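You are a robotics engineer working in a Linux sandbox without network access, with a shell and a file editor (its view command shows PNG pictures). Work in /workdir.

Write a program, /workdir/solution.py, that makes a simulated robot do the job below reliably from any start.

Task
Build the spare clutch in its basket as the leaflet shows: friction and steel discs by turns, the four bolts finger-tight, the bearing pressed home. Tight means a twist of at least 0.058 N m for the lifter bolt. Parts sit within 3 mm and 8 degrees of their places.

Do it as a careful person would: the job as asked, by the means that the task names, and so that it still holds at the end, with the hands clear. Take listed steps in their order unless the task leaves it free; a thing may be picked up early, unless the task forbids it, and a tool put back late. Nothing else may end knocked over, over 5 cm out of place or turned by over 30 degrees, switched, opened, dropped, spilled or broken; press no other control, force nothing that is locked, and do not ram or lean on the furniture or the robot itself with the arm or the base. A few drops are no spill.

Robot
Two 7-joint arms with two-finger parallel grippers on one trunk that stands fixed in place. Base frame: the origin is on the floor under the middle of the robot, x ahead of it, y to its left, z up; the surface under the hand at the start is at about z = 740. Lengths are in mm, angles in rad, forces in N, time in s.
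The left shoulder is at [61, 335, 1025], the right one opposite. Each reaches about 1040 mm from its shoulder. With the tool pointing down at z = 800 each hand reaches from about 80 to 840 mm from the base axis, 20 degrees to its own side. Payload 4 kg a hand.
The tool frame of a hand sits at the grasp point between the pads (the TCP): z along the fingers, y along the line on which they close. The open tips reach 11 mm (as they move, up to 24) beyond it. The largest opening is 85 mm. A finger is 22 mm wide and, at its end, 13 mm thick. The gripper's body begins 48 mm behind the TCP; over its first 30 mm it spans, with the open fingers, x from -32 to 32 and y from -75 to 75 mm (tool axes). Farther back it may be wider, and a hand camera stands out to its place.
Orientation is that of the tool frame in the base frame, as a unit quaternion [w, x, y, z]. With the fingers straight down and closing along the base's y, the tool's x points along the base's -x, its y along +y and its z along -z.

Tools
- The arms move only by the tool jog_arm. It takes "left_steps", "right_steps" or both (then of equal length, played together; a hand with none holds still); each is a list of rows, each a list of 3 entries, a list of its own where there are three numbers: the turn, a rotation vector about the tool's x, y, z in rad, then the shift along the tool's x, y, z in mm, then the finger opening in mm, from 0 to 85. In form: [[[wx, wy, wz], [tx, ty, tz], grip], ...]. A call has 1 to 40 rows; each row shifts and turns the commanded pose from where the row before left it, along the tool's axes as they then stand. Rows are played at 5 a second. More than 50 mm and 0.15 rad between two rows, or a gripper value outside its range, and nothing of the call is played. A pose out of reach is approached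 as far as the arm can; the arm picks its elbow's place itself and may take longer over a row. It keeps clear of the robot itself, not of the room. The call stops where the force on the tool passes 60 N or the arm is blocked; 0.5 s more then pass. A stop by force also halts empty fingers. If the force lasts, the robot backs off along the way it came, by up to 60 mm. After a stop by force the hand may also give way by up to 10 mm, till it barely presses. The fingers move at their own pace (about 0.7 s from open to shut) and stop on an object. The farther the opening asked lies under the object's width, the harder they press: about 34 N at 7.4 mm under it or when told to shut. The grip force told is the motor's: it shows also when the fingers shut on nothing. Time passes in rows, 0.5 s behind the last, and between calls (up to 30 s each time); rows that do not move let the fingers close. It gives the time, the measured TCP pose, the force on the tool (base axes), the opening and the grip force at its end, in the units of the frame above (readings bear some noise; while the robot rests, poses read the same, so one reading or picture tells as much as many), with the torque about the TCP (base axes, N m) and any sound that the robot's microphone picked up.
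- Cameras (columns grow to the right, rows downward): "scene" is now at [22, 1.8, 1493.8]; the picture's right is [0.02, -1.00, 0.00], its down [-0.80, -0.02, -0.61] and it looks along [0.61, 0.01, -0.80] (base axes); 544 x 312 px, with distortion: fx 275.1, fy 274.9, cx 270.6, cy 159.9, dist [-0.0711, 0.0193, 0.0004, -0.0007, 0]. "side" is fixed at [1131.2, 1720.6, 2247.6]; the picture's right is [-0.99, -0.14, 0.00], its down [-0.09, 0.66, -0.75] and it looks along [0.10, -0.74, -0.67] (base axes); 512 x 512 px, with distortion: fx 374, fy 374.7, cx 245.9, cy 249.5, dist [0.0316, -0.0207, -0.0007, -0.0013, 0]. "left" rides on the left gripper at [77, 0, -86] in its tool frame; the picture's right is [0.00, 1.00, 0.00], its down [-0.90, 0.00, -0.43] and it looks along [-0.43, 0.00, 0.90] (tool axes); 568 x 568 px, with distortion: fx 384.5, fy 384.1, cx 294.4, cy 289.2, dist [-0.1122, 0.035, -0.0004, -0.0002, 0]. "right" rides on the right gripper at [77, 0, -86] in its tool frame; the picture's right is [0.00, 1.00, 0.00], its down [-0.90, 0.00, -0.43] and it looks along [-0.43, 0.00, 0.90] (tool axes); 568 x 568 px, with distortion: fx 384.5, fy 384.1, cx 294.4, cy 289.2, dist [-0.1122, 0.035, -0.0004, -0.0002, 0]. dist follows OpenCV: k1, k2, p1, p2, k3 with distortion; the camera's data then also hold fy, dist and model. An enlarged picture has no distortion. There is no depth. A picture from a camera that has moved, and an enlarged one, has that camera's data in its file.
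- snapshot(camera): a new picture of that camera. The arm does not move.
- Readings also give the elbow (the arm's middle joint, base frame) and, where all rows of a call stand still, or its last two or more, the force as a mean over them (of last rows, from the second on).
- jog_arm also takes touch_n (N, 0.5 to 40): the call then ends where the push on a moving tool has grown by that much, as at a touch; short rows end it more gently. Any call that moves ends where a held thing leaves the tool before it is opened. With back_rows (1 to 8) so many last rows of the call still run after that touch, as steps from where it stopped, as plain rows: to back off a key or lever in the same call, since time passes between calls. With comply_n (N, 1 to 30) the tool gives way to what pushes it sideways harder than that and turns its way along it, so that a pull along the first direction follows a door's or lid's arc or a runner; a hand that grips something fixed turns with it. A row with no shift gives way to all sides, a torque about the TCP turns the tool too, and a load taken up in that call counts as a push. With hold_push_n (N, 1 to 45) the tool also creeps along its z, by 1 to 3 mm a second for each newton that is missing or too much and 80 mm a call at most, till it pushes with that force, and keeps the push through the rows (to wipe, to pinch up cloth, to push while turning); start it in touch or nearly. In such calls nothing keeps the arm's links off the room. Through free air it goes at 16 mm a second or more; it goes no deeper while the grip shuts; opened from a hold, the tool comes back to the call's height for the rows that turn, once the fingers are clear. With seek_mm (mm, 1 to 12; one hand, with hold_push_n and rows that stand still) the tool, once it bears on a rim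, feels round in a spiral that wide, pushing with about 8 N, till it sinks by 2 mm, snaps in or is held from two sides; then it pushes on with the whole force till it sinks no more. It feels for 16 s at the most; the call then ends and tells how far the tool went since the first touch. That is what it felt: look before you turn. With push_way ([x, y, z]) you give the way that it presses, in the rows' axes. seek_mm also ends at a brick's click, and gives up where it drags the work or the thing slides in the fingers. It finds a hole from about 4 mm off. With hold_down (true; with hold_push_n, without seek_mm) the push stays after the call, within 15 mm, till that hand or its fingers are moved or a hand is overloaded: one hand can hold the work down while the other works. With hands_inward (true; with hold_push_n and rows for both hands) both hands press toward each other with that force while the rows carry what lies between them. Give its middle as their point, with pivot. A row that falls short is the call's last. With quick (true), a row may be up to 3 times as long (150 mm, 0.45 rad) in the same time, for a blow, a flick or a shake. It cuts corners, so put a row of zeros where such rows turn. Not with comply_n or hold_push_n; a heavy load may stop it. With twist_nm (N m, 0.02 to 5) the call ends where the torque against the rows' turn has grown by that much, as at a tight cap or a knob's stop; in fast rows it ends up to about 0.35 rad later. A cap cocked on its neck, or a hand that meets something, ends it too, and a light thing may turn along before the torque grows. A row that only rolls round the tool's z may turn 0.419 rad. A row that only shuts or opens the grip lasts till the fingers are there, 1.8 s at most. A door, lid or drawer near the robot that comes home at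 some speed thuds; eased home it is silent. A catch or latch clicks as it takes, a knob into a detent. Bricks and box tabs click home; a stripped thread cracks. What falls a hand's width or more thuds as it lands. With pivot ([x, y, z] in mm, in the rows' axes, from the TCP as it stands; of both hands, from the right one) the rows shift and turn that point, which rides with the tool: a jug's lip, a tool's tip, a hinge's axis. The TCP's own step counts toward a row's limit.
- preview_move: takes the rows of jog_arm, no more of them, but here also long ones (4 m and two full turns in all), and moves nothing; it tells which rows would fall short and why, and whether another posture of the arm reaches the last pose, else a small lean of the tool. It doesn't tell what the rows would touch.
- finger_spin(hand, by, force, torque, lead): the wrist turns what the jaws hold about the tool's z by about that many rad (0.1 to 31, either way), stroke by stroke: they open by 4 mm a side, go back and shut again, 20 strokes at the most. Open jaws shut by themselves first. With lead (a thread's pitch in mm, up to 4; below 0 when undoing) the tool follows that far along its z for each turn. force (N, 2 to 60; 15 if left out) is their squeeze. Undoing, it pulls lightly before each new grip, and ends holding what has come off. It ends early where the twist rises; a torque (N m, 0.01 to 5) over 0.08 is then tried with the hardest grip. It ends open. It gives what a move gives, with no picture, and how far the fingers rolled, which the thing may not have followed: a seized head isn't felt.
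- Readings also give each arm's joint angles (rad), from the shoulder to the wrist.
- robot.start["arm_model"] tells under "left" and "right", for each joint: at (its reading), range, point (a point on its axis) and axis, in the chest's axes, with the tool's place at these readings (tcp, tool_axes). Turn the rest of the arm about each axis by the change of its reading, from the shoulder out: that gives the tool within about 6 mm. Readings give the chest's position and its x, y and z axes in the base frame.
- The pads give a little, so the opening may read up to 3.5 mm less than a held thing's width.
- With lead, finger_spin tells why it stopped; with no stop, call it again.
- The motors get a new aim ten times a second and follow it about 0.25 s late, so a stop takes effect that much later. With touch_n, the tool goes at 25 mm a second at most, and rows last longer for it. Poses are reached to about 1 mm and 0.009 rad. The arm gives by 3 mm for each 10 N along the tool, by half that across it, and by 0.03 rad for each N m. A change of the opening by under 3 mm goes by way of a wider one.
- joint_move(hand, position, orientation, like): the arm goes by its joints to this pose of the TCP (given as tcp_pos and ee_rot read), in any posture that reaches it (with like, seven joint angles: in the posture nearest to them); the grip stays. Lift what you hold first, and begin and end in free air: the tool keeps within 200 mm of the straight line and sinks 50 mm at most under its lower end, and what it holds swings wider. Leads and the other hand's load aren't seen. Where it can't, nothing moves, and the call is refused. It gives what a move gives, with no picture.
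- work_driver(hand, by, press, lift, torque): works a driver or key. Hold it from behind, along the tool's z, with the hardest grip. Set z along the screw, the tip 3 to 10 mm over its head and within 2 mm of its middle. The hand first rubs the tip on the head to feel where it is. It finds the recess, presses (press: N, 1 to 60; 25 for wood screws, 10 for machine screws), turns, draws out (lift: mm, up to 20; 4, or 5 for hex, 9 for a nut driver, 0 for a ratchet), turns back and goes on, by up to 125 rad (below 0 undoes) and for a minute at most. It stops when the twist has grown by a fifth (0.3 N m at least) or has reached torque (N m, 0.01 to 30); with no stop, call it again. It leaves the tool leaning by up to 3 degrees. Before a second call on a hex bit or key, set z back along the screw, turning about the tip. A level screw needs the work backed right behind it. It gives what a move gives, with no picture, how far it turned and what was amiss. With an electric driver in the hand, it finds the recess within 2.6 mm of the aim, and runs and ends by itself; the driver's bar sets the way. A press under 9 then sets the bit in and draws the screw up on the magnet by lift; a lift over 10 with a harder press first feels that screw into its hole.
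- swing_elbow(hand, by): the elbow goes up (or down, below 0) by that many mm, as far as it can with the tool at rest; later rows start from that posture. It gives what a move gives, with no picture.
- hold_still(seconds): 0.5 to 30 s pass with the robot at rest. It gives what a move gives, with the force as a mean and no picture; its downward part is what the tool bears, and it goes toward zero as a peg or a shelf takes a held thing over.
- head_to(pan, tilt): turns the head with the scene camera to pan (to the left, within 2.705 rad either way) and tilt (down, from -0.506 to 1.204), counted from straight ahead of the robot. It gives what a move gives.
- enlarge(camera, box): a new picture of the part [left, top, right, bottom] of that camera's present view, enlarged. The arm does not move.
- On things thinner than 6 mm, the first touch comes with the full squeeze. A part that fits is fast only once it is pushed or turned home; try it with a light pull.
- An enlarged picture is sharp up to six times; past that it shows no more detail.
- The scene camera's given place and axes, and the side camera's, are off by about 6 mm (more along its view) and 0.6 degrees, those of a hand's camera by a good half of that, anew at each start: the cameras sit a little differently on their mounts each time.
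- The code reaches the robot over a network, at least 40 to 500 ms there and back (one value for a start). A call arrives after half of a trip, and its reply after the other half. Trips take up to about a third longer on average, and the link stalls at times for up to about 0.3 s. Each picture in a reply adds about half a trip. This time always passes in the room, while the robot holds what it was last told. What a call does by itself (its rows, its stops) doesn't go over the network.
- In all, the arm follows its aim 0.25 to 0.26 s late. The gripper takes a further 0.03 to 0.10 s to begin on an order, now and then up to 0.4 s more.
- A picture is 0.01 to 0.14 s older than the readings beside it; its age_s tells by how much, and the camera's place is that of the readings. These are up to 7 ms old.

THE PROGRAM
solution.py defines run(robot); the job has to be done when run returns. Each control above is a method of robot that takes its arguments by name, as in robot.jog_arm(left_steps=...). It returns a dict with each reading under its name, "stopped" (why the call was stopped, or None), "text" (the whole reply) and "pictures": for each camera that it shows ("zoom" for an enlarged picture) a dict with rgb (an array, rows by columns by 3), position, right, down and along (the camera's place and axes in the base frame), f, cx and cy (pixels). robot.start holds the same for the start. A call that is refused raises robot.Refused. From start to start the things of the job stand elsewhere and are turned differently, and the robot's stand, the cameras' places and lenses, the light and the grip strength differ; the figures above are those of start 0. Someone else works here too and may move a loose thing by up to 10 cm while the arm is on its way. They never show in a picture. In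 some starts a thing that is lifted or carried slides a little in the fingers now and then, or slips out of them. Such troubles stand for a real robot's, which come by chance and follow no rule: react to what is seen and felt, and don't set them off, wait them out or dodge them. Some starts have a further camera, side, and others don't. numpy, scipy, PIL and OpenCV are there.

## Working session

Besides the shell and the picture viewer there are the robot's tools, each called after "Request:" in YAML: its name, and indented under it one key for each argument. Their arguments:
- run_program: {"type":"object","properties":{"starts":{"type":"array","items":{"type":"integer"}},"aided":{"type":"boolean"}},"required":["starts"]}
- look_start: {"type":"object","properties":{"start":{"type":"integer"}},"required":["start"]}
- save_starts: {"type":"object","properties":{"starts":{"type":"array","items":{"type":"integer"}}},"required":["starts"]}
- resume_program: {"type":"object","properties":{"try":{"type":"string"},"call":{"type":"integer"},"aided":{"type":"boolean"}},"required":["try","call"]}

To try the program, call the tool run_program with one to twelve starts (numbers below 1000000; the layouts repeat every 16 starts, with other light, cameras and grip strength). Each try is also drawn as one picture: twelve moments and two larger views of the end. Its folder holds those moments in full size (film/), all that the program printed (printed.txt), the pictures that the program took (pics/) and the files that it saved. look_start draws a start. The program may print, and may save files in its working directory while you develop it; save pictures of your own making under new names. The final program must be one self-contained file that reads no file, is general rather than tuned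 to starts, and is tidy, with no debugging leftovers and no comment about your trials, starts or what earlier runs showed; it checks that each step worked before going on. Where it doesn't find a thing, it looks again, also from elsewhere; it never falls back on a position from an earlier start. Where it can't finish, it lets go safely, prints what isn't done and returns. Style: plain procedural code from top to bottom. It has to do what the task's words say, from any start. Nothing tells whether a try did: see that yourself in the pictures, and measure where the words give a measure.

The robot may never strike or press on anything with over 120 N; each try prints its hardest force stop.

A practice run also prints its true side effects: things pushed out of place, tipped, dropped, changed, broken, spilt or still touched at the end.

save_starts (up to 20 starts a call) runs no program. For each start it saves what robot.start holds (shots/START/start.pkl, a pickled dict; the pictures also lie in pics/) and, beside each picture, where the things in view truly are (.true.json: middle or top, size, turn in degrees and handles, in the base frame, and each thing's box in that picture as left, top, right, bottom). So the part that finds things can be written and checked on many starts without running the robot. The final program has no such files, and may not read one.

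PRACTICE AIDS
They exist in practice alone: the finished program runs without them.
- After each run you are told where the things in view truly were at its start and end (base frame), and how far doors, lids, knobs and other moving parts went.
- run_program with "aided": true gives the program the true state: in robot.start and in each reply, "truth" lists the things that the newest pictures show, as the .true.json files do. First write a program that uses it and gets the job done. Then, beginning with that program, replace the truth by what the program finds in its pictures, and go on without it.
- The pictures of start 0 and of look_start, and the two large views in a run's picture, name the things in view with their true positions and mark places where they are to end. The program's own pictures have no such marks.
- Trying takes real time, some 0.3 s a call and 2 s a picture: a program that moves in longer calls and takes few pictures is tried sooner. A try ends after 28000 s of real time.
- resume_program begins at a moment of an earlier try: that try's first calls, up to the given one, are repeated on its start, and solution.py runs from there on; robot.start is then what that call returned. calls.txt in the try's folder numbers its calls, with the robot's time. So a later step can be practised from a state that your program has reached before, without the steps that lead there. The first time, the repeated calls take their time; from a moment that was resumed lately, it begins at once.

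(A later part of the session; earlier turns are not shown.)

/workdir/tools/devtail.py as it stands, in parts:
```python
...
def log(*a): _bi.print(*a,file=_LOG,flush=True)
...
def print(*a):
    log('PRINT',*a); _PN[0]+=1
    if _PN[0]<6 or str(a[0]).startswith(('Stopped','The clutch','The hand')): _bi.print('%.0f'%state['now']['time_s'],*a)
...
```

Request:
run_program:
  starts: [112,113,114,115,116,117,118,119,120,121,122,123]
  aided: true

```text
start 112: the program ran to its end; ended at 1974 s after 714 calls; force stops 0; side effects: none; picture: runs/024_start112/film.png
truly, at the start (base frame, mm): four-post plate middle [485.0, -167.0, 760.0], turned -17.0 degrees; friction disc middle [685.0, 340.0, 753.0], turned -68.0 degrees; plain steel disc middle [509.0, 388.0, 749.0], turned -80.0 degrees; friction disc middle [685.0, 195.0, 753.0], turned -62.0 degrees; plain steel disc middle [506.0, 178.0, 753.0], turned -91.0 degrees; friction disc middle [685.0, 50.0, 753.0], turned -56.0 degrees; clutch centre middle [643.0, -123.0, 752.0], turned 21.0 degrees; lifter plate middle [786.0, -278.0, 744.0], turned -130.0 degrees; clutch spring middle [492.0, -268.0, 756.0], turned -57.0 degrees; clutch spring middle [682.0, -256.0, 756.0], turned 116.0 degrees; clutch spring middle [434.0, -307.0, 756.0], turned 55.0 degrees; clutch spring middle [707.0, -407.0, 756.0], turned 109.0 degrees; lifter bolt middle [424.0, -397.0, 751.0], turned 94.0 degrees; lifter bolt middle [506.0, -428.0, 751.0], turned 153.0 degrees; lifter bolt middle [640.0, -391.0, 751.0], turned 147.0 degrees; lifter bolt middle [582.0, -275.0, 751.0], turned 125.0 degrees
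truly, at the end (base frame, mm): four-post plate middle [535.0, 20.0, 798.0], turned -1.0 degrees; friction disc middle [535.0, 20.0, 793.0], turned -90.0 degrees; plain steel disc middle [535.0, 21.0, 791.0], turned -168.0 degrees; friction disc middle [535.0, 20.0, 789.0], turned -45.0 degrees; plain steel disc middle [535.0, 20.0, 786.0], turned -74.0 degrees; friction disc middle [535.0, 20.0, 784.0], turned -44.0 degrees; clutch centre middle [535.0, 20.0, 796.0], turned 0.0 degrees; lifter plate middle [534.0, 21.0, 819.0], turned -91.0 degrees; clutch spring middle [554.0, 40.0, 804.0], turned -9.0 degrees; clutch spring middle [517.0, 40.0, 804.0], turned 114.0 degrees; clutch spring middle [516.0, 2.0, 804.0], turned 159.0 degrees; clutch spring middle [554.0, 1.0, 804.0], turned 118.0 degrees; lifter bolt middle [554.0, 1.0, 822.0], turned -158.0 degrees; lifter bolt middle [516.0, 2.0, 822.0], turned -123.0 degrees; lifter bolt middle [516.0, 40.0, 822.0], turned -156.0 degrees; lifter bolt middle [555.0, 39.0, 822.0], turned -62.0 degrees
1970 The clutch is built.

start 113: the program ran to its end; ended at 2048 s after 677 calls; force stops 0; side effects: none; picture: runs/024_start113/film.png
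truly, at the start (base frame, mm): four-post plate middle [561.0, -162.0, 760.0], turned -104.0 degrees; friction disc middle [749.0, 392.0, 753.0], turned -68.0 degrees; plain steel disc middle [567.0, 373.0, 753.0], turned -91.0 degrees; friction disc middle [735.0, 245.0, 753.0], turned -62.0 degrees; plain steel disc middle [565.0, 250.0, 753.0], turned -90.0 degrees; friction disc middle [735.0, 100.0, 753.0], turned -56.0 degrees; clutch centre middle [713.0, -60.0, 752.0], turned 170.0 degrees; lifter plate middle [743.0, -257.0, 744.0], turned 119.0 degrees; clutch spring middle [873.0, -366.0, 756.0], turned 41.0 degrees; clutch spring middle [473.0, -41.0, 756.0], turned -124.0 degrees; clutch spring middle [699.0, -376.0, 756.0], turned -152.0 degrees; clutch spring middle [524.0, -364.0, 756.0], turned -82.0 degrees; lifter bolt middle [557.0, -458.0, 751.0], turned 62.0 degrees; lifter bolt middle [651.0, -378.0, 751.0], turned 42.0 degrees; lifter bolt middle [724.0, -165.0, 751.0], turned 8.0 degrees; lifter bolt middle [648.0, -158.0, 751.0], turned -150.0 degrees
truly, at the end (base frame, mm): four-post plate middle [585.0, 70.0, 798.0], turned -91.0 degrees; friction disc middle [585.0, 70.0, 793.0], turned -135.0 degrees; plain steel disc middle [585.0, 70.0, 787.0], turned -87.0 degrees; friction disc middle [585.0, 70.0, 789.0], turned -45.0 degrees; plain steel disc middle [585.0, 70.0, 791.0], turned -89.0 degrees; friction disc middle [585.0, 71.0, 784.0], turned -45.0 degrees; clutch centre middle [585.0, 70.0, 796.0], turned 179.0 degrees; lifter plate middle [585.0, 71.0, 820.0], turned 178.0 degrees; clutch spring middle [603.0, 51.0, 804.0], turned 107.0 degrees; clutch spring middle [604.0, 89.0, 804.0], turned -152.0 degrees; clutch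 spring middle [566.0, 52.0, 804.0], turned -153.0 degrees; lifter bolt middle [604.0, 51.0, 822.0], turned -92.0 degrees; lifter bolt middle [565.0, 52.0, 822.0], turned 176.0 degrees; lifter bolt middle [566.0, 90.0, 822.0], turned 155.0 degrees; lifter bolt middle [605.0, 89.0, 822.0], turned -35.0 degrees; orange ball bearing middle [585.0, 71.0, 822.0], turned 126.0 degrees
289 Trying again: the fingers hold 0 mm instead of 11 mm.
2042 The clutch is built.

start 114: the program ran to its end; ended at 1955 s after 621 calls; force stops 0; side effects: none; picture: runs/024_start114/film.png
truly, at the start (base frame, mm): four-post plate middle [432.0, -104.0, 760.0], turned -82.0 degrees; friction disc middle [585.0, 390.0, 753.0], turned -68.0 degrees; plain steel disc middle [417.0, 386.0, 753.0], turned -96.0 degrees; friction disc middle [585.0, 245.0, 753.0], turned -62.0 degrees; plain steel disc middle [416.0, 251.0, 753.0], turned -89.0 degrees; friction disc middle [585.0, 100.0, 753.0], turned -56.0 degrees; clutch centre middle [575.0, -96.0, 752.0], turned -108.0 degrees; lifter plate middle [506.0, -428.0, 744.0], turned 48.0 degrees; clutch spring middle [510.0, -192.0, 756.0], turned 86.0 degrees; clutch spring middle [379.0, -250.0, 756.0], turned 124.0 degrees; clutch spring middle [327.0, 1.0, 756.0], turned -59.0 degrees; clutch spring middle [634.0, -267.0, 756.0], turned 81.0 degrees; lifter bolt middle [319.0, -176.0, 751.0], turned 85.0 degrees; lifter bolt middle [376.0, -291.0, 751.0], turned -175.0 degrees; lifter bolt middle [460.0, -211.0, 751.0], turned 1.0 degrees; lifter bolt middle [547.0, -189.0, 751.0], turned -154.0 degrees
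truly, at the end (base frame, mm): four-post plate middle [435.0, 70.0, 798.0], turned -89.0 degrees; friction disc middle [435.0, 70.0, 793.0], turned -134.0 degrees; plain steel disc middle [435.0, 70.0, 791.0], turned -96.0 degrees; friction disc middle [435.0, 70.0, 789.0], turned -44.0 degrees; plain steel disc middle [436.0, 70.0, 786.0], turned -89.0 degrees; friction disc middle [435.0, 70.0, 784.0], turned 1.0 degrees; clutch centre middle [435.0, 70.0, 796.0], turned -89.0 degrees; lifter plate middle [435.0, 70.0, 819.0], turned 91.0 degrees; clutch spring middle [415.0, 89.0, 804.0], turned 106.0 degrees; clutch spring middle [454.0, 90.0, 804.0], turned -45.0 degrees; clutch spring middle [416.0, 51.0, 804.0], turned 127.0 degrees; lifter bolt middle [416.0, 51.0, 822.0], turned 41.0 degrees; lifter bolt middle [455.0, 51.0, 822.0], turned -58.0 degrees; lifter bolt middle [454.0, 90.0, 822.0], turned 73.0 degrees; lifter bolt middle [416.0, 89.0, 822.0], turned -157.0 degrees; orange ball bearing middle [435.0, 70.0, 822.0], turned 178.0 degrees
210 Trying again: the right arm was stopped on its way (stopped (right hand): the held thing left the tool; the commanded pose is now the measured one).
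658 Trying again: the spring is not where it was.
1951 The clutch is built.

start 115: the program ran to its end; ended at 2043 s after 634 calls; force stops 0; side effects: none; picture: runs/024_start115/film.png
truly, at the start (base frame, mm): four-post plate middle [445.0, -157.0, 760.0], turned -56.0 degrees; friction disc middle [635.0, 340.0, 753.0], turned -68.0 degrees; plain steel disc middle [491.0, 386.0, 747.0], turned -90.0 degrees; friction disc middle [635.0, 195.0, 753.0], turned -62.0 degrees; plain steel disc middle [474.0, 182.0, 753.0], turned -86.0 degrees; friction disc middle [635.0, 50.0, 753.0], turned -56.0 degrees; clutch centre middle [628.0, -113.0, 752.0], turned 86.0 degrees; lifter plate middle [743.0, -248.0, 744.0], turned -112.0 degrees; clutch spring middle [639.0, -370.0, 756.0], turned -140.0 degrees; clutch spring middle [765.0, -344.0, 756.0], turned 60.0 degrees; clutch spring middle [521.0, -308.0, 756.0], turned -38.0 degrees; clutch spring middle [509.0, -440.0, 756.0], turned 41.0 degrees; lifter bolt middle [460.0, -429.0, 751.0], turned -45.0 degrees; lifter bolt middle [387.0, -499.0, 751.0], turned -97.0 degrees; lifter bolt middle [560.0, -435.0, 751.0], turned 0.0 degrees; lifter bolt middle [636.0, -427.0, 751.0], turned -99.0 degrees
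truly, at the end (base frame, mm): four-post plate middle [485.0, 20.0, 798.0], turned -1.0 degrees; friction disc middle [485.0, 20.0, 793.0], turned -134.0 degrees; plain steel disc middle [484.0, 20.0, 791.0], turned -147.0 degrees; friction disc middle [485.0, 20.0, 789.0], turned -44.0 degrees; plain steel disc middle [485.0, 19.0, 786.0], turned -106.0 degrees; friction disc middle [485.0, 20.0, 784.0], turned -44.0 degrees; clutch centre middle [485.0, 20.0, 796.0], turned 89.0 degrees; lifter plate middle [484.0, 20.0, 819.0], turned -91.0 degrees; clutch spring middle [466.0, 40.0, 804.0], turned -143.0 degrees; clutch spring middle [504.0, 39.0, 804.0], turned -54.0 degrees; clutch spring middle [466.0, 1.0, 804.0], turned 67.0 degrees; lifter bolt middle [465.0, 2.0, 822.0], turned 49.0 degrees; lifter bolt middle [503.0, 1.0, 822.0], turned 30.0 degrees; lifter bolt middle [504.0, 39.0, 822.0], turned -167.0 degrees; lifter bolt middle [466.0, 40.0, 822.0], turned -85.0 degrees; orange ball bearing middle [484.0, 20.0, 822.0], turned -160.0 degrees
414 Trying again: the left arm was stopped on its way (stopped (left hand): the held thing left the tool; the commanded pose is now the measured one).
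2039 The clutch is built.

start 116: the program ran to its end; ended at 2004 s after 728 calls; force stops 0; side effects: none; picture: runs/024_start116/film.png
truly, at the start (base frame, mm): four-post plate middle [493.0, -112.0, 760.0], turned 176.0 degrees; friction disc middle [685.0, 340.0, 753.0], turned -68.0 degrees; plain steel disc middle [488.0, 337.0, 753.0], turned -93.0 degrees; friction disc middle [685.0, 195.0, 753.0], turned -62.0 degrees; plain steel disc middle [510.0, 178.0, 753.0], turned -95.0 degrees; friction disc middle [685.0, 50.0, 753.0], turned -56.0 degrees; clutch centre middle [641.0, -120.0, 752.0], turned -86.0 degrees; lifter plate middle [782.0, -290.0, 744.0], turned -76.0 degrees; clutch spring middle [560.0, -266.0, 756.0], turned -162.0 degrees; clutch spring middle [456.0, -416.0, 756.0], turned 165.0 degrees; clutch spring middle [722.0, -121.0, 756.0], turned 6.0 degrees; clutch spring middle [598.0, -228.0, 756.0], turned -171.0 degrees; lifter bolt middle [436.0, -219.0, 751.0], turned -113.0 degrees; lifter bolt middle [508.0, -469.0, 751.0], turned 98.0 degrees; lifter bolt middle [507.0, -317.0, 751.0], turned -46.0 degrees; lifter bolt middle [526.0, -217.0, 751.0], turned 157.0 degrees
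truly, at the end (base frame, mm): four-post plate middle [535.0, 20.0, 798.0], turned 178.0 degrees; friction disc middle [535.0, 20.0, 793.0], turned -90.0 degrees; plain steel disc middle [536.0, 21.0, 791.0], turned -153.0 degrees; friction disc middle [535.0, 20.0, 789.0], turned -45.0 degrees; plain steel disc middle [535.0, 20.0, 786.0], turned -96.0 degrees; friction disc middle [535.0, 20.0, 784.0], turned -46.0 degrees; clutch centre middle [535.0, 20.0, 796.0], turned -91.0 degrees; lifter plate middle [534.0, 20.0, 819.0], turned -2.0 degrees; clutch spring middle [516.0, 2.0, 804.0], turned -137.0 degrees; clutch spring middle [554.0, 1.0, 804.0], turned 163.0 degrees; clutch spring middle [555.0, 39.0, 804.0], turned -15.0 degrees; clutch spring middle [516.0, 40.0, 804.0], turned -163.0 degrees; lifter bolt middle [516.0, 40.0, 822.0], turned -39.0 degrees; lifter bolt middle [553.0, 1.0, 822.0], turned -161.0 degrees; lifter bolt middle [515.0, 2.0, 822.0], turned -16.0 degrees; lifter bolt middle [555.0, 39.0, 822.0], turned -81.0 degrees
423 Trying again: the clutch centre is not where it was.
2000 The clutch is built.

start 117: the program ran to its end; ended at 2121 s after 708 calls; force stops 0; side effects: none; picture: runs/024_start117/film.png
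truly, at the start (base frame, mm): four-post plate middle [498.0, -115.0, 760.0], turned 37.0 degrees; friction disc middle [703.0, 402.0, 753.0], turned -73.0 degrees; plain steel disc middle [523.0, 413.0, 753.0], turned -95.0 degrees; friction disc middle [685.0, 245.0, 753.0], turned -62.0 degrees; plain steel disc middle [511.0, 232.0, 753.0], turned -97.0 degrees; friction disc middle [685.0, 100.0, 753.0], turned -56.0 degrees; clutch centre middle [675.0, -65.0, 752.0], turned -105.0 degrees; lifter plate middle [854.0, -238.0, 744.0], turned 71.0 degrees; clutch spring middle [443.0, -12.0, 756.0], turned -64.0 degrees; clutch spring middle [644.0, -277.0, 756.0], turned 172.0 degrees; clutch spring middle [574.0, -247.0, 756.0], turned 126.0 degrees; clutch spring middle [674.0, -183.0, 756.0], turned -163.0 degrees; lifter bolt middle [662.0, -333.0, 751.0], turned -98.0 degrees; lifter bolt middle [478.0, -362.0, 751.0], turned 169.0 degrees; lifter bolt middle [537.0, -234.0, 751.0], turned -65.0 degrees; lifter bolt middle [689.0, -386.0, 751.0], turned -59.0 degrees
truly, at the end (base frame, mm): four-post plate middle [535.0, 70.0, 798.0], turned 1.0 degrees; friction disc middle [535.0, 70.0, 793.0], turned -89.0 degrees; plain steel disc middle [535.0, 70.0, 791.0], turned -169.0 degrees; friction disc middle [535.0, 70.0, 789.0], turned -44.0 degrees; plain steel disc middle [535.0, 70.0, 786.0], turned -96.0 degrees; friction disc middle [535.0, 70.0, 784.0], turned -44.0 degrees; clutch centre middle [535.0, 70.0, 796.0], turned -89.0 degrees; lifter plate middle [534.0, 71.0, 819.0], turned -179.0 degrees; clutch spring middle [553.0, 90.0, 804.0], turned -60.0 degrees; clutch spring middle [515.0, 89.0, 804.0], turned -113.0 degrees; clutch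 spring middle [516.0, 51.0, 804.0], turned 116.0 degrees; clutch spring middle [554.0, 52.0, 804.0], turned -106.0 degrees; lifter bolt middle [515.0, 89.0, 822.0], turned -13.0 degrees; lifter bolt middle [516.0, 51.0, 822.0], turned 158.0 degrees; lifter bolt middle [553.0, 90.0, 822.0], turned 107.0 degrees; lifter bolt middle [554.0, 52.0, 822.0], turned -37.0 degrees
2116 The clutch is built.

start 118: the program ran to its end; ended at 2143 s after 844 calls; force stops 0; side effects: none; picture: runs/024_start118/film.png
truly, at the start (base frame, mm): four-post plate middle [572.0, -211.0, 760.0], turned 72.0 degrees; friction disc middle [735.0, 290.0, 753.0], turned -68.0 degrees; plain steel disc middle [564.0, 301.0, 753.0], turned -88.0 degrees; friction disc middle [735.0, 145.0, 753.0], turned -62.0 degrees; plain steel disc middle [536.0, 119.0, 748.0], turned -90.0 degrees; friction disc middle [735.0, 0.0, 753.0], turned -56.0 degrees; clutch centre middle [739.0, -179.0, 752.0], turned -111.0 degrees; lifter plate middle [695.0, -301.0, 744.0], turned -146.0 degrees; clutch spring middle [556.0, -518.0, 756.0], turned -115.0 degrees; clutch spring middle [476.0, -109.0, 756.0], turned 9.0 degrees; clutch spring middle [685.0, -462.0, 756.0], turned -70.0 degrees; clutch spring middle [567.0, -334.0, 756.0], turned -152.0 degrees; lifter bolt middle [510.0, -369.0, 751.0], turned -64.0 degrees; lifter bolt middle [619.0, -316.0, 751.0], turned 7.0 degrees; lifter bolt middle [684.0, -366.0, 751.0], turned 22.0 degrees; lifter bolt middle [705.0, -325.0, 750.0], turned -77.0 degrees
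truly, at the end (base frame, mm): four-post plate middle [585.0, -29.0, 798.0], turned 90.0 degrees; friction disc middle [585.0, -30.0, 793.0], turned -89.0 degrees; plain steel disc middle [585.0, -30.0, 791.0], turned -87.0 degrees; friction disc middle [585.0, -30.0, 789.0], turned -44.0 degrees; plain steel disc middle [585.0, -30.0, 786.0], turned -132.0 degrees; friction disc middle [585.0, -30.0, 784.0], turned -45.0 degrees; clutch centre middle [585.0, -30.0, 796.0], turned -89.0 degrees; lifter plate middle [585.0, -29.0, 819.0], turned -90.0 degrees; clutch spring middle [604.0, -10.0, 804.0], turned -23.0 degrees; clutch spring middle [566.0, -49.0, 804.0], turned -69.0 degrees; clutch spring middle [566.0, -11.0, 804.0], turned -120.0 degrees; lifter bolt middle [604.0, -49.0, 822.0], turned -64.0 degrees; lifter bolt middle [566.0, -49.0, 822.0], turned 47.0 degrees; lifter bolt middle [566.0, -10.0, 822.0], turned 71.0 degrees; lifter bolt middle [604.0, -10.0, 822.0], turned 11.0 degrees; orange ball bearing middle [585.0, -29.0, 822.0], turned -160.0 degrees
2139 The clutch is built.

start 119: the program ran to its end; ended at 1970 s after 672 calls; force stops 0; side effects: none; picture: runs/024_start119/film.png
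truly, at the start (base frame, mm): four-post plate middle [509.0, -163.0, 760.0], turned -174.0 degrees; friction disc middle [685.0, 340.0, 753.0], turned -68.0 degrees; plain steel disc middle [511.0, 368.0, 753.0], turned -85.0 degrees; friction disc middle [685.0, 195.0, 753.0], turned -62.0 degrees; plain steel disc middle [523.0, 179.0, 753.0], turned -87.0 degrees; friction disc middle [685.0, 50.0, 753.0], turned -56.0 degrees; clutch centre middle [662.0, -141.0, 752.0], turned -119.0 degrees; lifter plate middle [642.0, -284.0, 744.0], turned -44.0 degrees; clutch spring middle [748.0, -284.0, 756.0], turned -129.0 degrees; clutch spring middle [471.0, -477.0, 756.0], turned 78.0 degrees; clutch spring middle [813.0, -258.0, 756.0], turned 94.0 degrees; clutch spring middle [708.0, -373.0, 756.0], turned -145.0 degrees; lifter bolt middle [579.0, -286.0, 751.0], turned 69.0 degrees; lifter bolt middle [507.0, -253.0, 751.0], turned 68.0 degrees; lifter bolt middle [467.0, -247.0, 751.0], turned 0.0 degrees; lifter bolt middle [466.0, -323.0, 751.0], turned -44.0 degrees
truly, at the end (base frame, mm): four-post plate middle [535.0, 20.0, 798.0], turned 179.0 degrees; friction disc middle [535.0, 20.0, 793.0], turned -91.0 degrees; plain steel disc middle [535.0, 19.0, 787.0], turned -86.0 degrees; friction disc middle [535.0, 20.0, 789.0], turned -46.0 degrees; plain steel disc middle [535.0, 20.0, 791.0], turned -105.0 degrees; friction disc middle [535.0, 20.0, 784.0], turned -46.0 degrees; clutch centre middle [535.0, 20.0, 796.0], turned -92.0 degrees; lifter plate middle [535.0, 20.0, 820.0], turned -2.0 degrees; clutch spring middle [517.0, 40.0, 804.0], turned -124.0 degrees; clutch spring middle [555.0, 38.0, 804.0], turned 118.0 degrees; clutch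 spring middle [516.0, 1.0, 804.0], turned -87.0 degrees; lifter bolt middle [554.0, 1.0, 822.0], turned -156.0 degrees; lifter bolt middle [517.0, 40.0, 822.0], turned 160.0 degrees; lifter bolt middle [555.0, 39.0, 822.0], turned 76.0 degrees; lifter bolt middle [516.0, 2.0, 822.0], turned 141.0 degrees; orange ball bearing middle [535.0, 20.0, 822.0], turned -34.0 degrees
254 Trying again: the left hand was stopped as it rose (stopped in row 5 (left hand): the held thing left the tool; the commanded pose is now the measured one).
600 Trying again: the right arm was stopped on its way (stopped (right hand): the held thing left the tool; the commanded pose is now the measured one).
1966 The clutch is built.

start 120: the program ran to its end; ended at 2120 s after 735 calls; force stops 0; side effects: none; picture: runs/024_start120/film.png
truly, at the start (base frame, mm): four-post plate middle [586.0, -110.0, 760.0], turned -101.0 degrees; friction disc middle [772.0, 393.0, 753.0], turned -68.0 degrees; plain steel disc middle [619.0, 436.0, 749.0], turned -91.0 degrees; friction disc middle [785.0, 245.0, 753.0], turned -62.0 degrees; plain steel disc middle [617.0, 253.0, 753.0], turned -92.0 degrees; friction disc middle [785.0, 100.0, 753.0], turned -56.0 degrees; clutch centre middle [720.0, -85.0, 752.0], turned -85.0 degrees; lifter plate middle [922.0, -230.0, 744.0], turned -77.0 degrees; clutch spring middle [748.0, -346.0, 756.0], turned -151.0 degrees; clutch spring middle [644.0, -420.0, 756.0], turned -59.0 degrees; clutch spring middle [531.0, 49.0, 756.0], turned 141.0 degrees; clutch spring middle [697.0, -222.0, 756.0], turned -148.0 degrees; lifter bolt middle [607.0, -225.0, 751.0], turned 0.0 degrees; lifter bolt middle [751.0, -216.0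, 751.0], turned 155.0 degrees; lifter bolt middle [539.0, -275.0, 751.0], turned 17.0 degrees; lifter bolt middle [627.0, -376.0, 751.0], turned 67.0 degrees
truly, at the end (base frame, mm): four-post plate middle [635.0, 70.0, 798.0], turned -90.0 degrees; friction disc middle [635.0, 70.0, 793.0], turned -89.0 degrees; plain steel disc middle [635.0, 69.0, 791.0], turned -166.0 degrees; friction disc middle [635.0, 70.0, 789.0], turned -44.0 degrees; plain steel disc middle [634.0, 69.0, 786.0], turned -94.0 degrees; friction disc middle [635.0, 70.0, 784.0], turned -44.0 degrees; clutch centre middle [635.0, 70.0, 796.0], turned -90.0 degrees; lifter plate middle [634.0, 70.0, 819.0], turned 0.0 degrees; clutch spring middle [615.0, 51.0, 804.0], turned -179.0 degrees; clutch spring middle [654.0, 51.0, 804.0], turned 63.0 degrees; clutch spring middle [653.0, 89.0, 804.0], turned 124.0 degrees; clutch spring middle [615.0, 89.0, 804.0], turned -150.0 degrees; lifter bolt middle [654.0, 89.0, 822.0], turned 163.0 degrees; lifter bolt middle [616.0, 89.0, 822.0], turned -165.0 degrees; lifter bolt middle [616.0, 51.0, 822.0], turned 81.0 degrees; lifter bolt middle [654.0, 51.0, 822.0], turned 133.0 degrees
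2116 The clutch is built.

start 121: the program ran to its end; ended at 1750 s after 561 calls; force stops 0; side effects: none; picture: runs/024_start121/film.png
truly, at the start (base frame, mm): four-post plate middle [414.0, -99.0, 760.0], turned 180.0 degrees; friction disc middle [608.0, 404.0, 753.0], turned -69.0 degrees; plain steel disc middle [415.0, 390.0, 753.0], turned -90.0 degrees; friction disc middle [585.0, 245.0, 753.0], turned -62.0 degrees; plain steel disc middle [423.0, 237.0, 753.0], turned -85.0 degrees; friction disc middle [585.0, 100.0, 753.0], turned -56.0 degrees; clutch centre middle [585.0, -106.0, 752.0], turned 75.0 degrees; lifter plate middle [578.0, -425.0, 744.0], turned -136.0 degrees; clutch spring middle [468.0, -210.0, 756.0], turned -163.0 degrees; clutch spring middle [411.0, -274.0, 756.0], turned 12.0 degrees; clutch spring middle [378.0, -403.0, 756.0], turned -75.0 degrees; clutch spring middle [693.0, -266.0, 756.0], turned -116.0 degrees; lifter bolt middle [535.0, -331.0, 751.0], turned -26.0 degrees; lifter bolt middle [427.0, -240.0, 751.0], turned -20.0 degrees; orange ball bearing middle [624.0, -249.0, 744.0], turned -66.0 degrees; clutch leaflet middle [774.0, 70.0, 873.0], turned -90.0 degrees
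truly, at the end (base frame, mm): four-post plate middle [435.0, 70.0, 798.0], turned -179.0 degrees; friction disc middle [435.0, 70.0, 793.0], turned -134.0 degrees; plain steel disc middle [436.0, 70.0, 791.0], turned -90.0 degrees; friction disc middle [435.0, 70.0, 789.0], turned -45.0 degrees; plain steel disc middle [435.0, 71.0, 786.0], turned -82.0 degrees; friction disc middle [435.0, 70.0, 784.0], turned -45.0 degrees; clutch centre middle [435.0, 70.0, 796.0], turned 91.0 degrees; lifter plate middle [435.0, 70.0, 819.0], turned -89.0 degrees; clutch spring middle [454.0, 90.0, 804.0], turned -158.0 degrees; clutch spring middle [416.0, 51.0, 804.0], turned 12.0 degrees; clutch spring middle [415.0, 89.0, 804.0], turned -42.0 degrees; lifter bolt middle [415.0, 89.0, 822.0], turned -41.0 degrees; lifter bolt middle [454.0, 90.0, 822.0], turned 69.0 degrees; lifter bolt middle [454.0, 51.0, 822.0], turned 88.0 degrees; lifter bolt middle [416.0, 51.0, 822.0], turned 74.0 degrees; orange ball bearing middle [435.0, 70.0, 822.0], turned -51.0 degrees
1747 The clutch is built.

start 122: the program ran to its end; ended at 1803 s after 559 calls; force stops 0; side effects: none; picture: runs/024_start122/film.png
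truly, at the start (base frame, mm): four-post plate middle [353.0, -110.0, 760.0], turned -87.0 degrees; friction disc middle [497.0, 422.0, 751.0], turned -63.0 degrees; plain steel disc middle [285.0, 403.0, 753.0], turned -86.0 degrees; friction disc middle [485.0, 245.0, 753.0], turned -62.0 degrees; plain steel disc middle [313.0, 219.0, 753.0], turned -89.0 degrees; friction disc middle [485.0, 100.0, 753.0], turned -56.0 degrees; clutch centre middle [488.0, -103.0, 752.0], turned -1.0 degrees; lifter plate middle [636.0, -212.0, 744.0], turned 146.0 degrees; clutch spring middle [250.0, -227.0, 756.0], turned -98.0 degrees; clutch spring middle [570.0, -251.0, 756.0], turned 9.0 degrees; clutch spring middle [287.0, -370.0, 756.0], turned 127.0 degrees; clutch spring middle [235.0, 94.0, 756.0], turned 152.0 degrees; lifter bolt middle [315.0, -221.0, 751.0], turned 48.0 degrees; orange ball bearing middle [418.0, -238.0, 744.0], turned -67.0 degrees; clutch leaflet middle [674.0, 70.0, 873.0], turned -90.0 degrees
truly, at the end (base frame, mm): four-post plate middle [335.0, 70.0, 798.0], turned -87.0 degrees; friction disc middle [335.0, 70.0, 793.0], turned -134.0 degrees; plain steel disc middle [335.0, 69.0, 791.0], turned -114.0 degrees; friction disc middle [335.0, 70.0, 789.0], turned -135.0 degrees; plain steel disc middle [334.0, 70.0, 786.0], turned -86.0 degrees; friction disc middle [335.0, 70.0, 784.0], turned -44.0 degrees; clutch centre middle [335.0, 70.0, 796.0], turned 3.0 degrees; lifter plate middle [335.0, 70.0, 819.0], turned -176.0 degrees; clutch spring middle [315.0, 88.0, 804.0], turned 39.0 degrees; clutch spring middle [355.0, 52.0, 804.0], turned 38.0 degrees; clutch spring middle [317.0, 50.0, 804.0], turned 173.0 degrees; clutch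 spring middle [353.0, 90.0, 804.0], turned 136.0 degrees; lifter bolt middle [355.0, 52.0, 822.0], turned 94.0 degrees; lifter bolt middle [315.0, 89.0, 822.0], turned -106.0 degrees; lifter bolt middle [316.0, 50.0, 822.0], turned -123.0 degrees; lifter bolt middle [353.0, 90.0, 822.0], turned -102.0 degrees
408 Trying again: the clutch centre is not where it was.
837 Trying again: the right arm was stopped on its way (stopped (right hand): the held thing left the tool; the commanded pose is now the measured one).
1800 The clutch is built.

start 123: the program ran to its end; ended at 2009 s after 699 calls; force stops 0; side effects: none; picture: runs/024_start123/film.png
truly, at the start (base frame, mm): four-post plate middle [477.0, -106.0, 760.0], turned -77.0 degrees; friction disc middle [661.0, 388.0, 753.0], turned -69.0 degrees; plain steel disc middle [459.0, 388.0, 753.0], turned -86.0 degrees; friction disc middle [635.0, 245.0, 753.0], turned -62.0 degrees; plain steel disc middle [471.0, 234.0, 753.0], turned -88.0 degrees; friction disc middle [635.0, 100.0, 753.0], turned -56.0 degrees; clutch centre middle [625.0, -83.0, 752.0], turned -102.0 degrees; lifter plate middle [633.0, -216.0, 744.0], turned -85.0 degrees; clutch spring middle [573.0, -189.0, 756.0], turned -40.0 degrees; clutch spring middle [570.0, -424.0, 756.0], turned -27.0 degrees; clutch spring middle [553.0, -269.0, 756.0], turned 79.0 degrees; clutch spring middle [633.0, -299.0, 756.0], turned 132.0 degrees; lifter bolt middle [507.0, -201.0, 751.0], turned -72.0 degrees; lifter bolt middle [416.0, -400.0, 751.0], turned -42.0 degrees; lifter bolt middle [617.0, -430.0, 751.0], turned -49.0 degrees; lifter bolt middle [427.0, -202.0, 751.0], turned 142.0 degrees
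truly, at the end (base frame, mm): four-post plate middle [485.0, 70.0, 798.0], turned -90.0 degrees; friction disc middle [485.0, 70.0, 793.0], turned -90.0 degrees; plain steel disc middle [485.0, 69.0, 791.0], turned -85.0 degrees; friction disc middle [485.0, 70.0, 789.0], turned -45.0 degrees; plain steel disc middle [485.0, 70.0, 786.0], turned -87.0 degrees; friction disc middle [485.0, 70.0, 784.0], turned -45.0 degrees; clutch centre middle [485.0, 70.0, 796.0], turned -90.0 degrees; lifter plate middle [484.0, 71.0, 819.0], turned -90.0 degrees; clutch spring middle [504.0, 90.0, 804.0], turned -31.0 degrees; clutch spring middle [465.0, 89.0, 804.0], turned 173.0 degrees; clutch spring middle [466.0, 51.0, 804.0], turned 128.0 degrees; lifter bolt middle [504.0, 90.0, 822.0], turned 45.0 degrees; lifter bolt middle [466.0, 51.0, 822.0], turned 79.0 degrees; lifter bolt middle [504.0, 51.0, 822.0], turned 3.0 degrees; lifter bolt middle [466.0, 89.0, 822.0], turned 162.0 degrees; orange ball bearing middle [484.0, 71.0, 822.0], turned 82.0 degrees
517 Trying again: the spring is not where it was.
2005 The clutch is built.
```

```bash
cd /workdir; for r in runs/024_*; do echo "== $r $(grep SUBSET $r/log.txt) $(grep -c 'AIM ERROR' $r/log.txt) $(grep ^END $r/log.txt)"; grep -h "TWIST" $r/log.txt; grep -h -A60 DISPLACE $r/log.txt | grep -m1 TRUED;  done; python - <<'E'
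import glob,re
for f in sorted(glob.glob('/workdir/runs/024_*/log.txt')):
    L=open(f).read().split('\n'); out=[]; cur=None; err=None
    for l in L:
        if 'AIM ERROR' in l: err=l[10:]
        if l.startswith('== call'):
            cur=[l.split()[-1],err,0]; err=None; out.append(cur)
        if 'line_up ->' in l and cur: cur[2]+=1
    print(f.split('/')[-2],[(c[0],c[1],c[2]) for c in out if c[2]>1 or c[1]])
E
```

```text
== runs/024_start112 SUBSET 0 0 END 1973.8 None cpu 155.000449161
TWIST tighter zero 0.016 T[[-0.6 -0.7] z[812.0, 833.0] y-60.0 t0] 59.1:0.000 57.0:0.104 54.3:0.196 52.0:0.234 49.3:0.200 47.0:0.217 T[[-0.6 -0.7] z[812.0, 833.0] y-63.0 t0]
TWIST looser zero -0.003 T[[-0.3 -0.3] z[811.0, 833.0] y-172.0 t0] 130.5:-0.011 132.5:-0.024 135.0:-0.033 137.7:-0.020 139.9:-0.029 142.4:-0.013 T[[-0.3 -0.3] z[811.0, 833.0] y-156.0 t0]
TRUED (535.2 20.1 815.1 h-3.2 l0.0) T[[-0.8 -0.9] z[816.0, 824.0] y-93.0 t0]
== runs/024_start113 SUBSET 0 0 END 2047.5 None cpu 174.708327613
TWIST tighter zero 0.004 T[[0.3 1. ] z[812.0, 833.0] y-27.0 t0] -145.4:-0.013 -147.7:0.027 -150.2:0.031 -152.8:0.039 -155.3:0.037 -157.6:0.127 T[[0.3 2. ] z[812.0, 833.0] y-35.0 t0]
TWIST looser zero -0.000 T[[-0.1  0.9] z[812.0, 833.0] y141.0 t0] 140.6:0.007 143.2:-0.031 145.4:-0.011 148.2:-0.014 150.5:-0.017 153.0:-0.033 T[[-0.1  0.9] z[812.0, 833.0] y155.0 t0]
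TRUED (585.0 72.0 815.4 h1.8 l0.0) T[[-0.  1.] z[816.0, 824.0] y-178.0 t0]
== runs/024_start114 SUBSET 1 0 END 1954.4 None cpu 174.061882144
TRUED (434.3 68.8 815.0 h1.0 l0.0) T[[-0.7 -1.2] z[815.0, 824.0] y91.0 t0]
== runs/024_start115 SUBSET 1 0 END 2042.5 None cpu 181.360346319
TRUED (483.0 19.9 815.3 h-1.2 l0.0) T[[-1.  -0.1] z[815.0, 824.0] y-91.0 t0]
== runs/024_start116 SUBSET 0 0 END 2003.5 None cpu 167.859657407
TWIST tighter zero 0.000 T[[-0.7  0.2] z[812.0, 833.0] y-81.0 t0] -146.6:0.077 -149.0:0.103 -151.4:0.100 -153.8:0.084 -156.3:0.093 -159.2:0.070 T[[-0.7  0.2] z[812.0, 833.0] y-81.0 t0]
TWIST looser zero 0.010 T[[-1.2  0.1] z[811.0, 833.0] y-49.0 t0] 127.9:0.044 130.3:0.006 132.7:-0.013 135.2:-0.007 137.5:-0.013 140.2:-0.017 T[[-0.2  0.1] z[812.0, 833.0] y-39.0 t0]
TRUED (534.7 19.8 815.0 h1.7 l0.0) T[[-0.3 -0.2] z[816.0, 824.0] y2.0 t0]
== runs/024_start117 SUBSET 0 0 END 2120.5 None cpu 157.631979599
TWIST tighter zero -0.001 T[[-0.5 -1. ] z[812.0, 833.0] y106.0 t0] -130.1:-0.004 -132.5:-0.016 -135.0:0.053 -137.3:0.117 -139.8:0.167 -142.3:0.151 T[[-0.5 -0. ] z[812.0, 833.0] y105.0 t0]
TWIST looser zero 0.009 T[[-0.8 -1.5] z[811.0, 833.0] y-26.0 t0] 152.5:0.024 155.0:-0.020 157.5:-0.007 159.9:-0.011 162.5:-0.004 165.1:-0.023 T[[ 0.2 -0.5] z[811.0, 833.0] y-13.0 t0]
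TRUED (534.5 66.9 815.5 h2.2 l0.0) T[[-0.5 -1.1] z[816.0, 824.0] y-178.0 t0]
== runs/024_start118 SUBSET 2 4 END 2143.0 None cpu 188.164930008
TWIST tighter zero 0.004 T[[0.5 0.7] z[812.0, 833.0] y10.0 t0] 66.6:0.051 64.2:0.104 61.8:0.107 59.3:0.091 57.0:0.091 54.1:0.066 T[[0.5 0.7] z[812.0, 833.0] y10.0 t0]
TWIST looser zero 0.011 T[[1.3 0.3] z[811.0, 833.0] y56.0 t0] 119.2:-0.016 121.6:-0.021 123.9:-0.007 126.4:-0.029 129.2:-0.011 131.8:-0.016 T[[1.3 0.3] z[812.0, 833.0] y71.0 t0]
== runs/024_start119 SUBSET 3 1 END 1969.8 None cpu 192.068850627
== runs/024_start120 SUBSET 0 0 END 2119.5 None cpu 184.432191162
TWIST tighter zero -0.006 T[[-0.8  0.4] z[812.0, 833.0] y163.0 t0] -133.0:0.016 -135.3:0.020 -137.5:0.054 -139.9:0.111 -142.6:0.184 -144.7:0.200 T[[-0.8  0.4] z[812.0, 833.0] y162.0 t0]
TWIST looser zero -0.001 T[[-0.2 -0.6] z[811.0, 833.0] y-176.0 t0] -178.9:0.049 -176.6:0.011 -173.9:-0.019 -171.6:-0.014 -169.2:-0.009 -166.7:-0.023 T[[-0.2  0.4] z[811.0, 833.0] y-165.0 t0]
TRUED (633.3 69.8 814.7 h-1.2 l0.0) T[[-1.7 -0.2] z[816.0, 824.0] y-1.0 t0]
== runs/024_start121 SUBSET 3 2 END 1750.3 None cpu 151.103502482
== runs/024_start122 SUBSET 1 0 END 1803.0 None cpu 186.83007796
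TRUED (334.7 70.3 815.3 h3.7 l0.0) T[[-0.3  0.3] z[815.0, 824.0] y-176.0 t0]
== runs/024_start123 SUBSET 3 2 END 2009.1 None cpu 174.312945917
024_start112 []
024_start113 []
024_start114 []
024_start115 []
024_start116 [('BOLT', None, 2)]
024_start117 []
024_start118 [('BOLT', '[1.94 1.38]', 4), ('BOLT', '[1.76 0.69]', 14), ('BOLT', '[-1.79 -0.96]', 1), ('BOLT', '[1.54 0.84]', 4)]
024_start119 [('BOLT', '[0.66 2.5 ]', 16)]
024_start120 []
024_start121 [('BOLT', '[0.56 2.17]', 6), ('BOLT', '[-1.69  1.16]', 6)]
024_start122 [('BOLT', None, 2)]
024_start123 [('BOLT', '[2.05 0.31]', 14), ('BOLT', '[1.51 1.1 ]', 15)]
```

View /workdir/runs/024_start119/film.png

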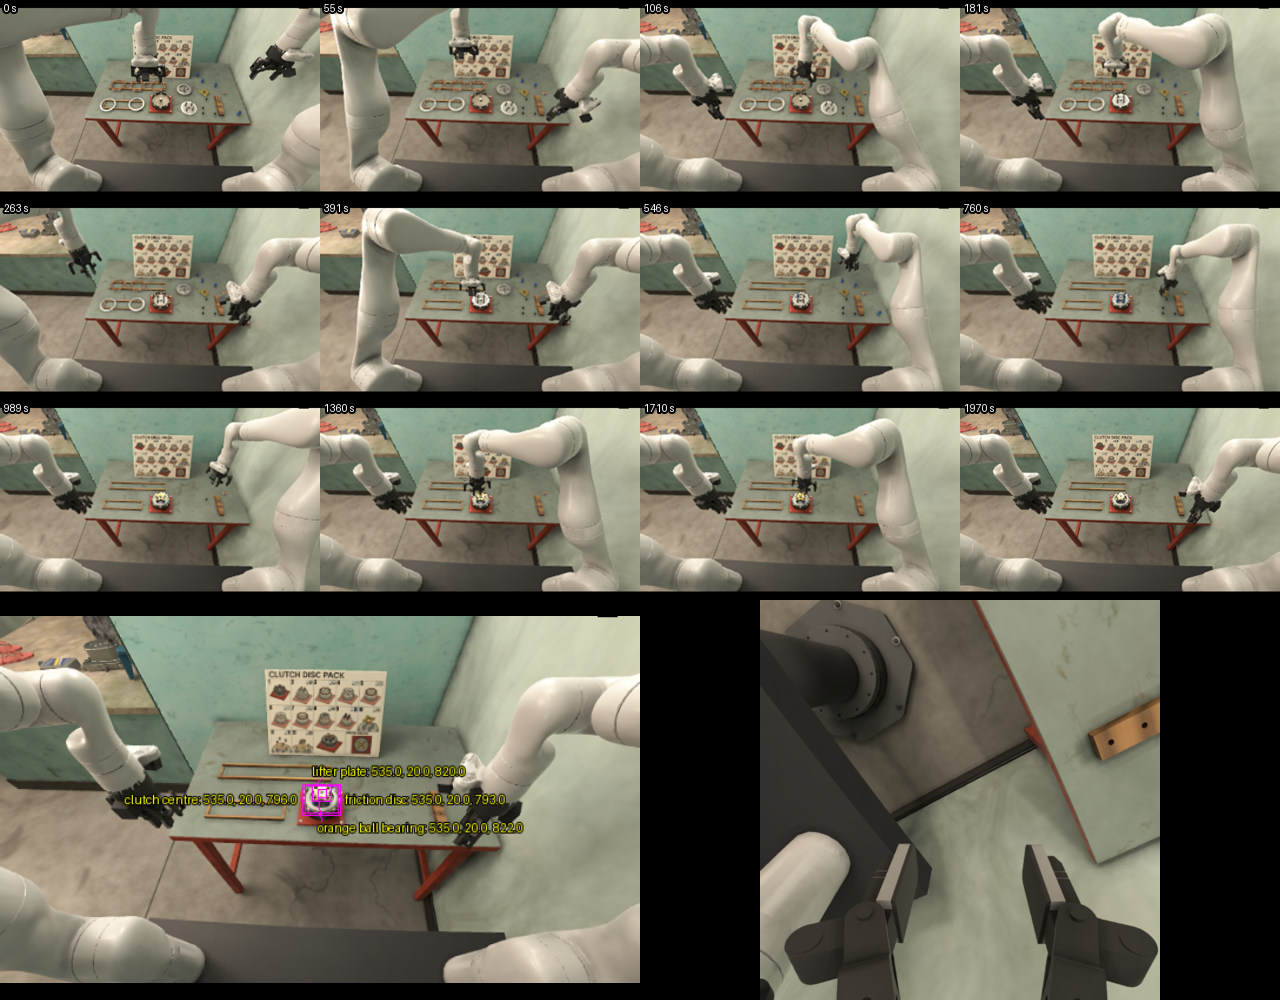

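```bash
cd /workdir; grep -n "^== call" runs/024_start113/log.txt | tail -16; awk '/^== call/{k=$NF} k=="tighten"' runs/024_start113/log.txt | grep "== call\|finger_spin\|best_turn\|EXTRA" | cut -c1-520
```

```text
604:== call 353 t861 cpu146 install BOLT
640:== call 374 t906 cpu150 true_up 
642:== call 374 t906 cpu150 install BOLT
677:== call 394 t949 cpu155 true_up 
679:== call 394 t949 cpu155 install BOLT
714:== call 414 t993 cpu159 tighten 
736:== call 428 t1167 cpu160 tighten 
757:== call 441 t1356 cpu161 tighten 
778:== call 454 t1537 cpu163 tighten 
798:== call 466 t1686 cpu164 tighten 
817:== call 477 t1713 cpu165 tighten 
836:== call 488 t1738 cpu165 tighten 
855:== call 499 t1764 cpu166 tighten 
874:== call 510 t1791 cpu167 true_up 
876:== call 510 t1791 cpu167 install BEARING
914:== call 531 t1838 cpu172 press_home 
== call 414 t993 cpu159 tighten 
  best_turn -> BOLT (604.5 89.6 817.1 h-7.4 l0.9) 0.74 T[[-0.6  0.7] z[817.0, 839.0] y-130.0 t0]
    423 1068 finger_spin r (604.0 89.3 853.7 h52 l0.5) w17.0/0 F[0 0 0]   rolled 16.755/6 M[0.01, -0.05, 0.01]
    424 1138 finger_spin r (604.0 89.4 851.9 h52 l1.1) w16.1/0 F[1 0 0]   rolled 15.708/6 M[-0.02, 0.0, 0.01]
    425 1164 finger_spin r (603.7 89.3 851.8 h132 l1.3) w16.1/0 F[ 1 -1  0] STOP the twist at the wrist rose to the torque asked for  rolled 2.653/3 M[0.0, -0.01, 0.02]
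    EXTRA {'left_mean force': [0.11, 0.27, 0.08], 'right_mean force': [0.05, 0.14, -0.1], 'fingers rolled': 2.653, 'strokes': 3} the twist at the wrist rose to the torque asked for
  best_turn -> BOLT (604.0 89.8 811.3 h11.6 l0.1) 0.68 T[[-0.   0.8] z[812.0, 833.0] y12.0 t0]
== call 428 t1167 cpu160 tighten 
  best_turn -> BOLT (565.3 52.3 817.1 h1.2 l0.9) 0.71 T[[0.4 1.5] z[817.0, 839.0] y60.0 t0]
    436 1250 finger_spin r (565.7 52.0 852.7 h51 l0.4) w16.1/0 F[ 0 -1  1]   rolled 16.93/6 M[-0.02, 0.01, -0.02]
    437 1320 finger_spin r (565.6 52.3 850.6 h40 l0.7) w16.1/0 F[ 0 -1  0]   rolled 15.882/6 M[-0.02, 0.0, -0.01]
    438 1353 finger_spin r (564.6 52.8 850.1 h131 l0.6) w16.1/0 F[ 0 -1  0] STOP the twist at the wrist rose to the torque asked for  rolled 1.658/4 M[-0.01, -0.04, -0.01]
    EXTRA {'left_mean force': [0.0, 0.04, 0.14], 'right_mean force': [0.07, 0.02, 0.21], 'fingers rolled': 1.658, 'strokes': 4} the twist at the wrist rose to the torque asked for
  best_turn -> BOLT (565.1 53.1 811.4 h12.2 l0.1) 0.70 T[[-0.9  1.1] z[812.0, 833.0] y-169.0 t0]
== call 441 t1356 cpu161 tighten 
  best_turn -> BOLT (566.5 91.2 817.0 h-18.1 l1.5) 0.67 T[[-0.7  1.1] z[817.0, 839.0] y45.0 t0]
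    449 1427 finger_spin r (565.2 90.6 853.2 h52 l0.7) w15.7/0 F[1 0 0]   rolled 14.486/6 M[0.01, -0.01, -0.01]
    450 1497 finger_spin r (565.9 90.4 852.3 h51 l0.8) w15.7/0 F[-1  0  0]   rolled 15.708/6 M[0.0, 0.02, 0.0]
    451 1534 finger_spin r (565.8 90.1 851.4 h155 l1.1) w15.7/0 F[0 0 0] STOP the twist at the wrist rose to the torque asked for  rolled 5.166/4 M[-0.03, -0.01, 0.02]
    EXTRA {'left_mean force': [-0.25, 0.1, -0.06], 'right_mean force': [-0.19, -0.03, -0.2], 'fingers rolled': 5.166, 'strokes': 4} the twist at the wrist rose to the torque asked for
  best_turn -> BOLT (566.2 90.9 811.3 h-27.4 l0.1) 0.71 T[[-0.8  0.9] z[812.0, 833.0] y155.0 t0]
== call 454 t1537 cpu163 tighten 
  best_turn -> BOLT (604.3 51.1 817.0 h16.3 l1.4) 0.68 T[[0.2 0.3] z[816.0, 838.0] y134.0 t0]
    462 1608 finger_spin r (603.2 50.9 852.8 h46 l0.4) w16.0/0 F[ 0  0 -1]   rolled 14.137/6 M[0.0, 0.0, 0.0]
    463 1683 finger_spin r (603.9 50.7 850.0 h173 l1.1) w16.0/0 F[0 1 1] STOP the twist at the wrist rose to the torque asked for  rolled 14.137/7 M[0.02, 0.01, 0.03]
    EXTRA {'left_mean force': [0.16, 0.0, -0.1], 'right_mean force': [0.44, 0.0, 0.03], 'fingers rolled': 14.137, 'strokes': 7} the twist at the wrist rose to the torque asked for
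  best_turn -> BOLT (603.3 51.7 812.0 h-5.9 l0.1) 0.65 T[[0.3 0.7] z[812.0, 833.0] y-67.0 t0]
== call 466 t1686 cpu164 tighten 
  best_turn -> BOLT (603.9 89.9 812.6 h12.7 l1.6) 0.68 T[[0.2 0.9] z[812.0, 833.0] y13.0 t0]
    474 1710 finger_spin r (604.4 89.4 850.2 h153 l0.3) w16.1/0 F[0 0 1] STOP the twist at the wrist rose to the torque asked for  rolled 0.367/2 M[-0.03, -0.02, -0.05]
    EXTRA {'left_mean force': [-0.17, 0.11, 0.07], 'right_mean force': [-0.08, -0.04, 0.12], 'fingers rolled': 0.367, 'strokes': 2} the twist at the wrist rose to the torque asked for
  best_turn -> BOLT (604.1 90.0 811.6 h32.0 l0.1) 0.65 T[[-0.9  1. ] z[812.0, 833.0] y-27.0 t0]
== call 477 t1713 cpu165 tighten 
  best_turn -> BOLT (565.6 52.2 812.6 h9.3 l0.2) 0.66 T[[-0.4  1.2] z[812.0, 833.0] y-169.0 t0]
    485 1735 finger_spin r (564.5 53.0 850.3 h117 l0.0) w15.9/0 F[0 1 0] STOP the twist at the wrist rose to the torque asked for  rolled 0.035/2 M[-0.03, 0.03, 0.0]
    EXTRA {'left_mean force': [0.19, 0.07, 0.04], 'right_mean force': [0.19, -0.03, -0.05], 'fingers rolled': 0.035, 'strokes': 2} the twist at the wrist rose to the torque asked for
  best_turn -> BOLT (564.9 53.0 811.4 h-1.4 l0.1) 0.68 T[[-0.1  1. ] z[812.0, 833.0] y176.0 t0]
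== call 488 t1738 cpu165 tighten 
  best_turn -> BOLT (565.9 90.6 812.6 h-24.5 l0.5) 0.72 T[[0.  0.6] z[812.0, 833.0] y155.0 t0]
    496 1761 finger_spin r (566.0 92.4 851.2 h82 l0.3) w16.0/0 F[0 0 0] STOP the twist at the wrist rose to the torque asked for  rolled 0.035/2 M[-0.01, -0.01, -0.01]
    EXTRA {'left_mean force': [0.17, -0.13, -0.23], 'right_mean force': [0.01, 0.07, 0.18], 'fingers rolled': 0.035, 'strokes': 2} the twist at the wrist rose to the torque asked for
  best_turn -> BOLT (566.1 90.8 811.4 h-37.5 l0.1) 0.72 T[[0.1 0.9] z[812.0, 833.0] y142.0 t0]
== call 499 t1764 cpu166 tighten 
  best_turn -> BOLT (603.4 51.4 812.6 h-6.8 l0.2) 0.70 T[[0.4 0.5] z[812.0, 833.0] y-67.0 t0]
    507 1788 finger_spin r (603.0 51.3 850.1 h88 l0.1) w16.0/0 F[0 0 0] STOP the twist at the wrist rose to the torque asked for  rolled 0.192/2 M[0.01, 0.02, -0.01]
    EXTRA {'left_mean force': [0.05, -0.02, 0.0], 'right_mean force': [0.0, -0.07, 0.02], 'fingers rolled': 0.192, 'strokes': 2} the twist at the wrist rose to the torque asked for
  best_turn -> BOLT (603.3 51.6 811.8 h26.5 l0.1) 0.74 T[[0.3 0.6] z[812.0, 833.0] y-92.0 t0]
```

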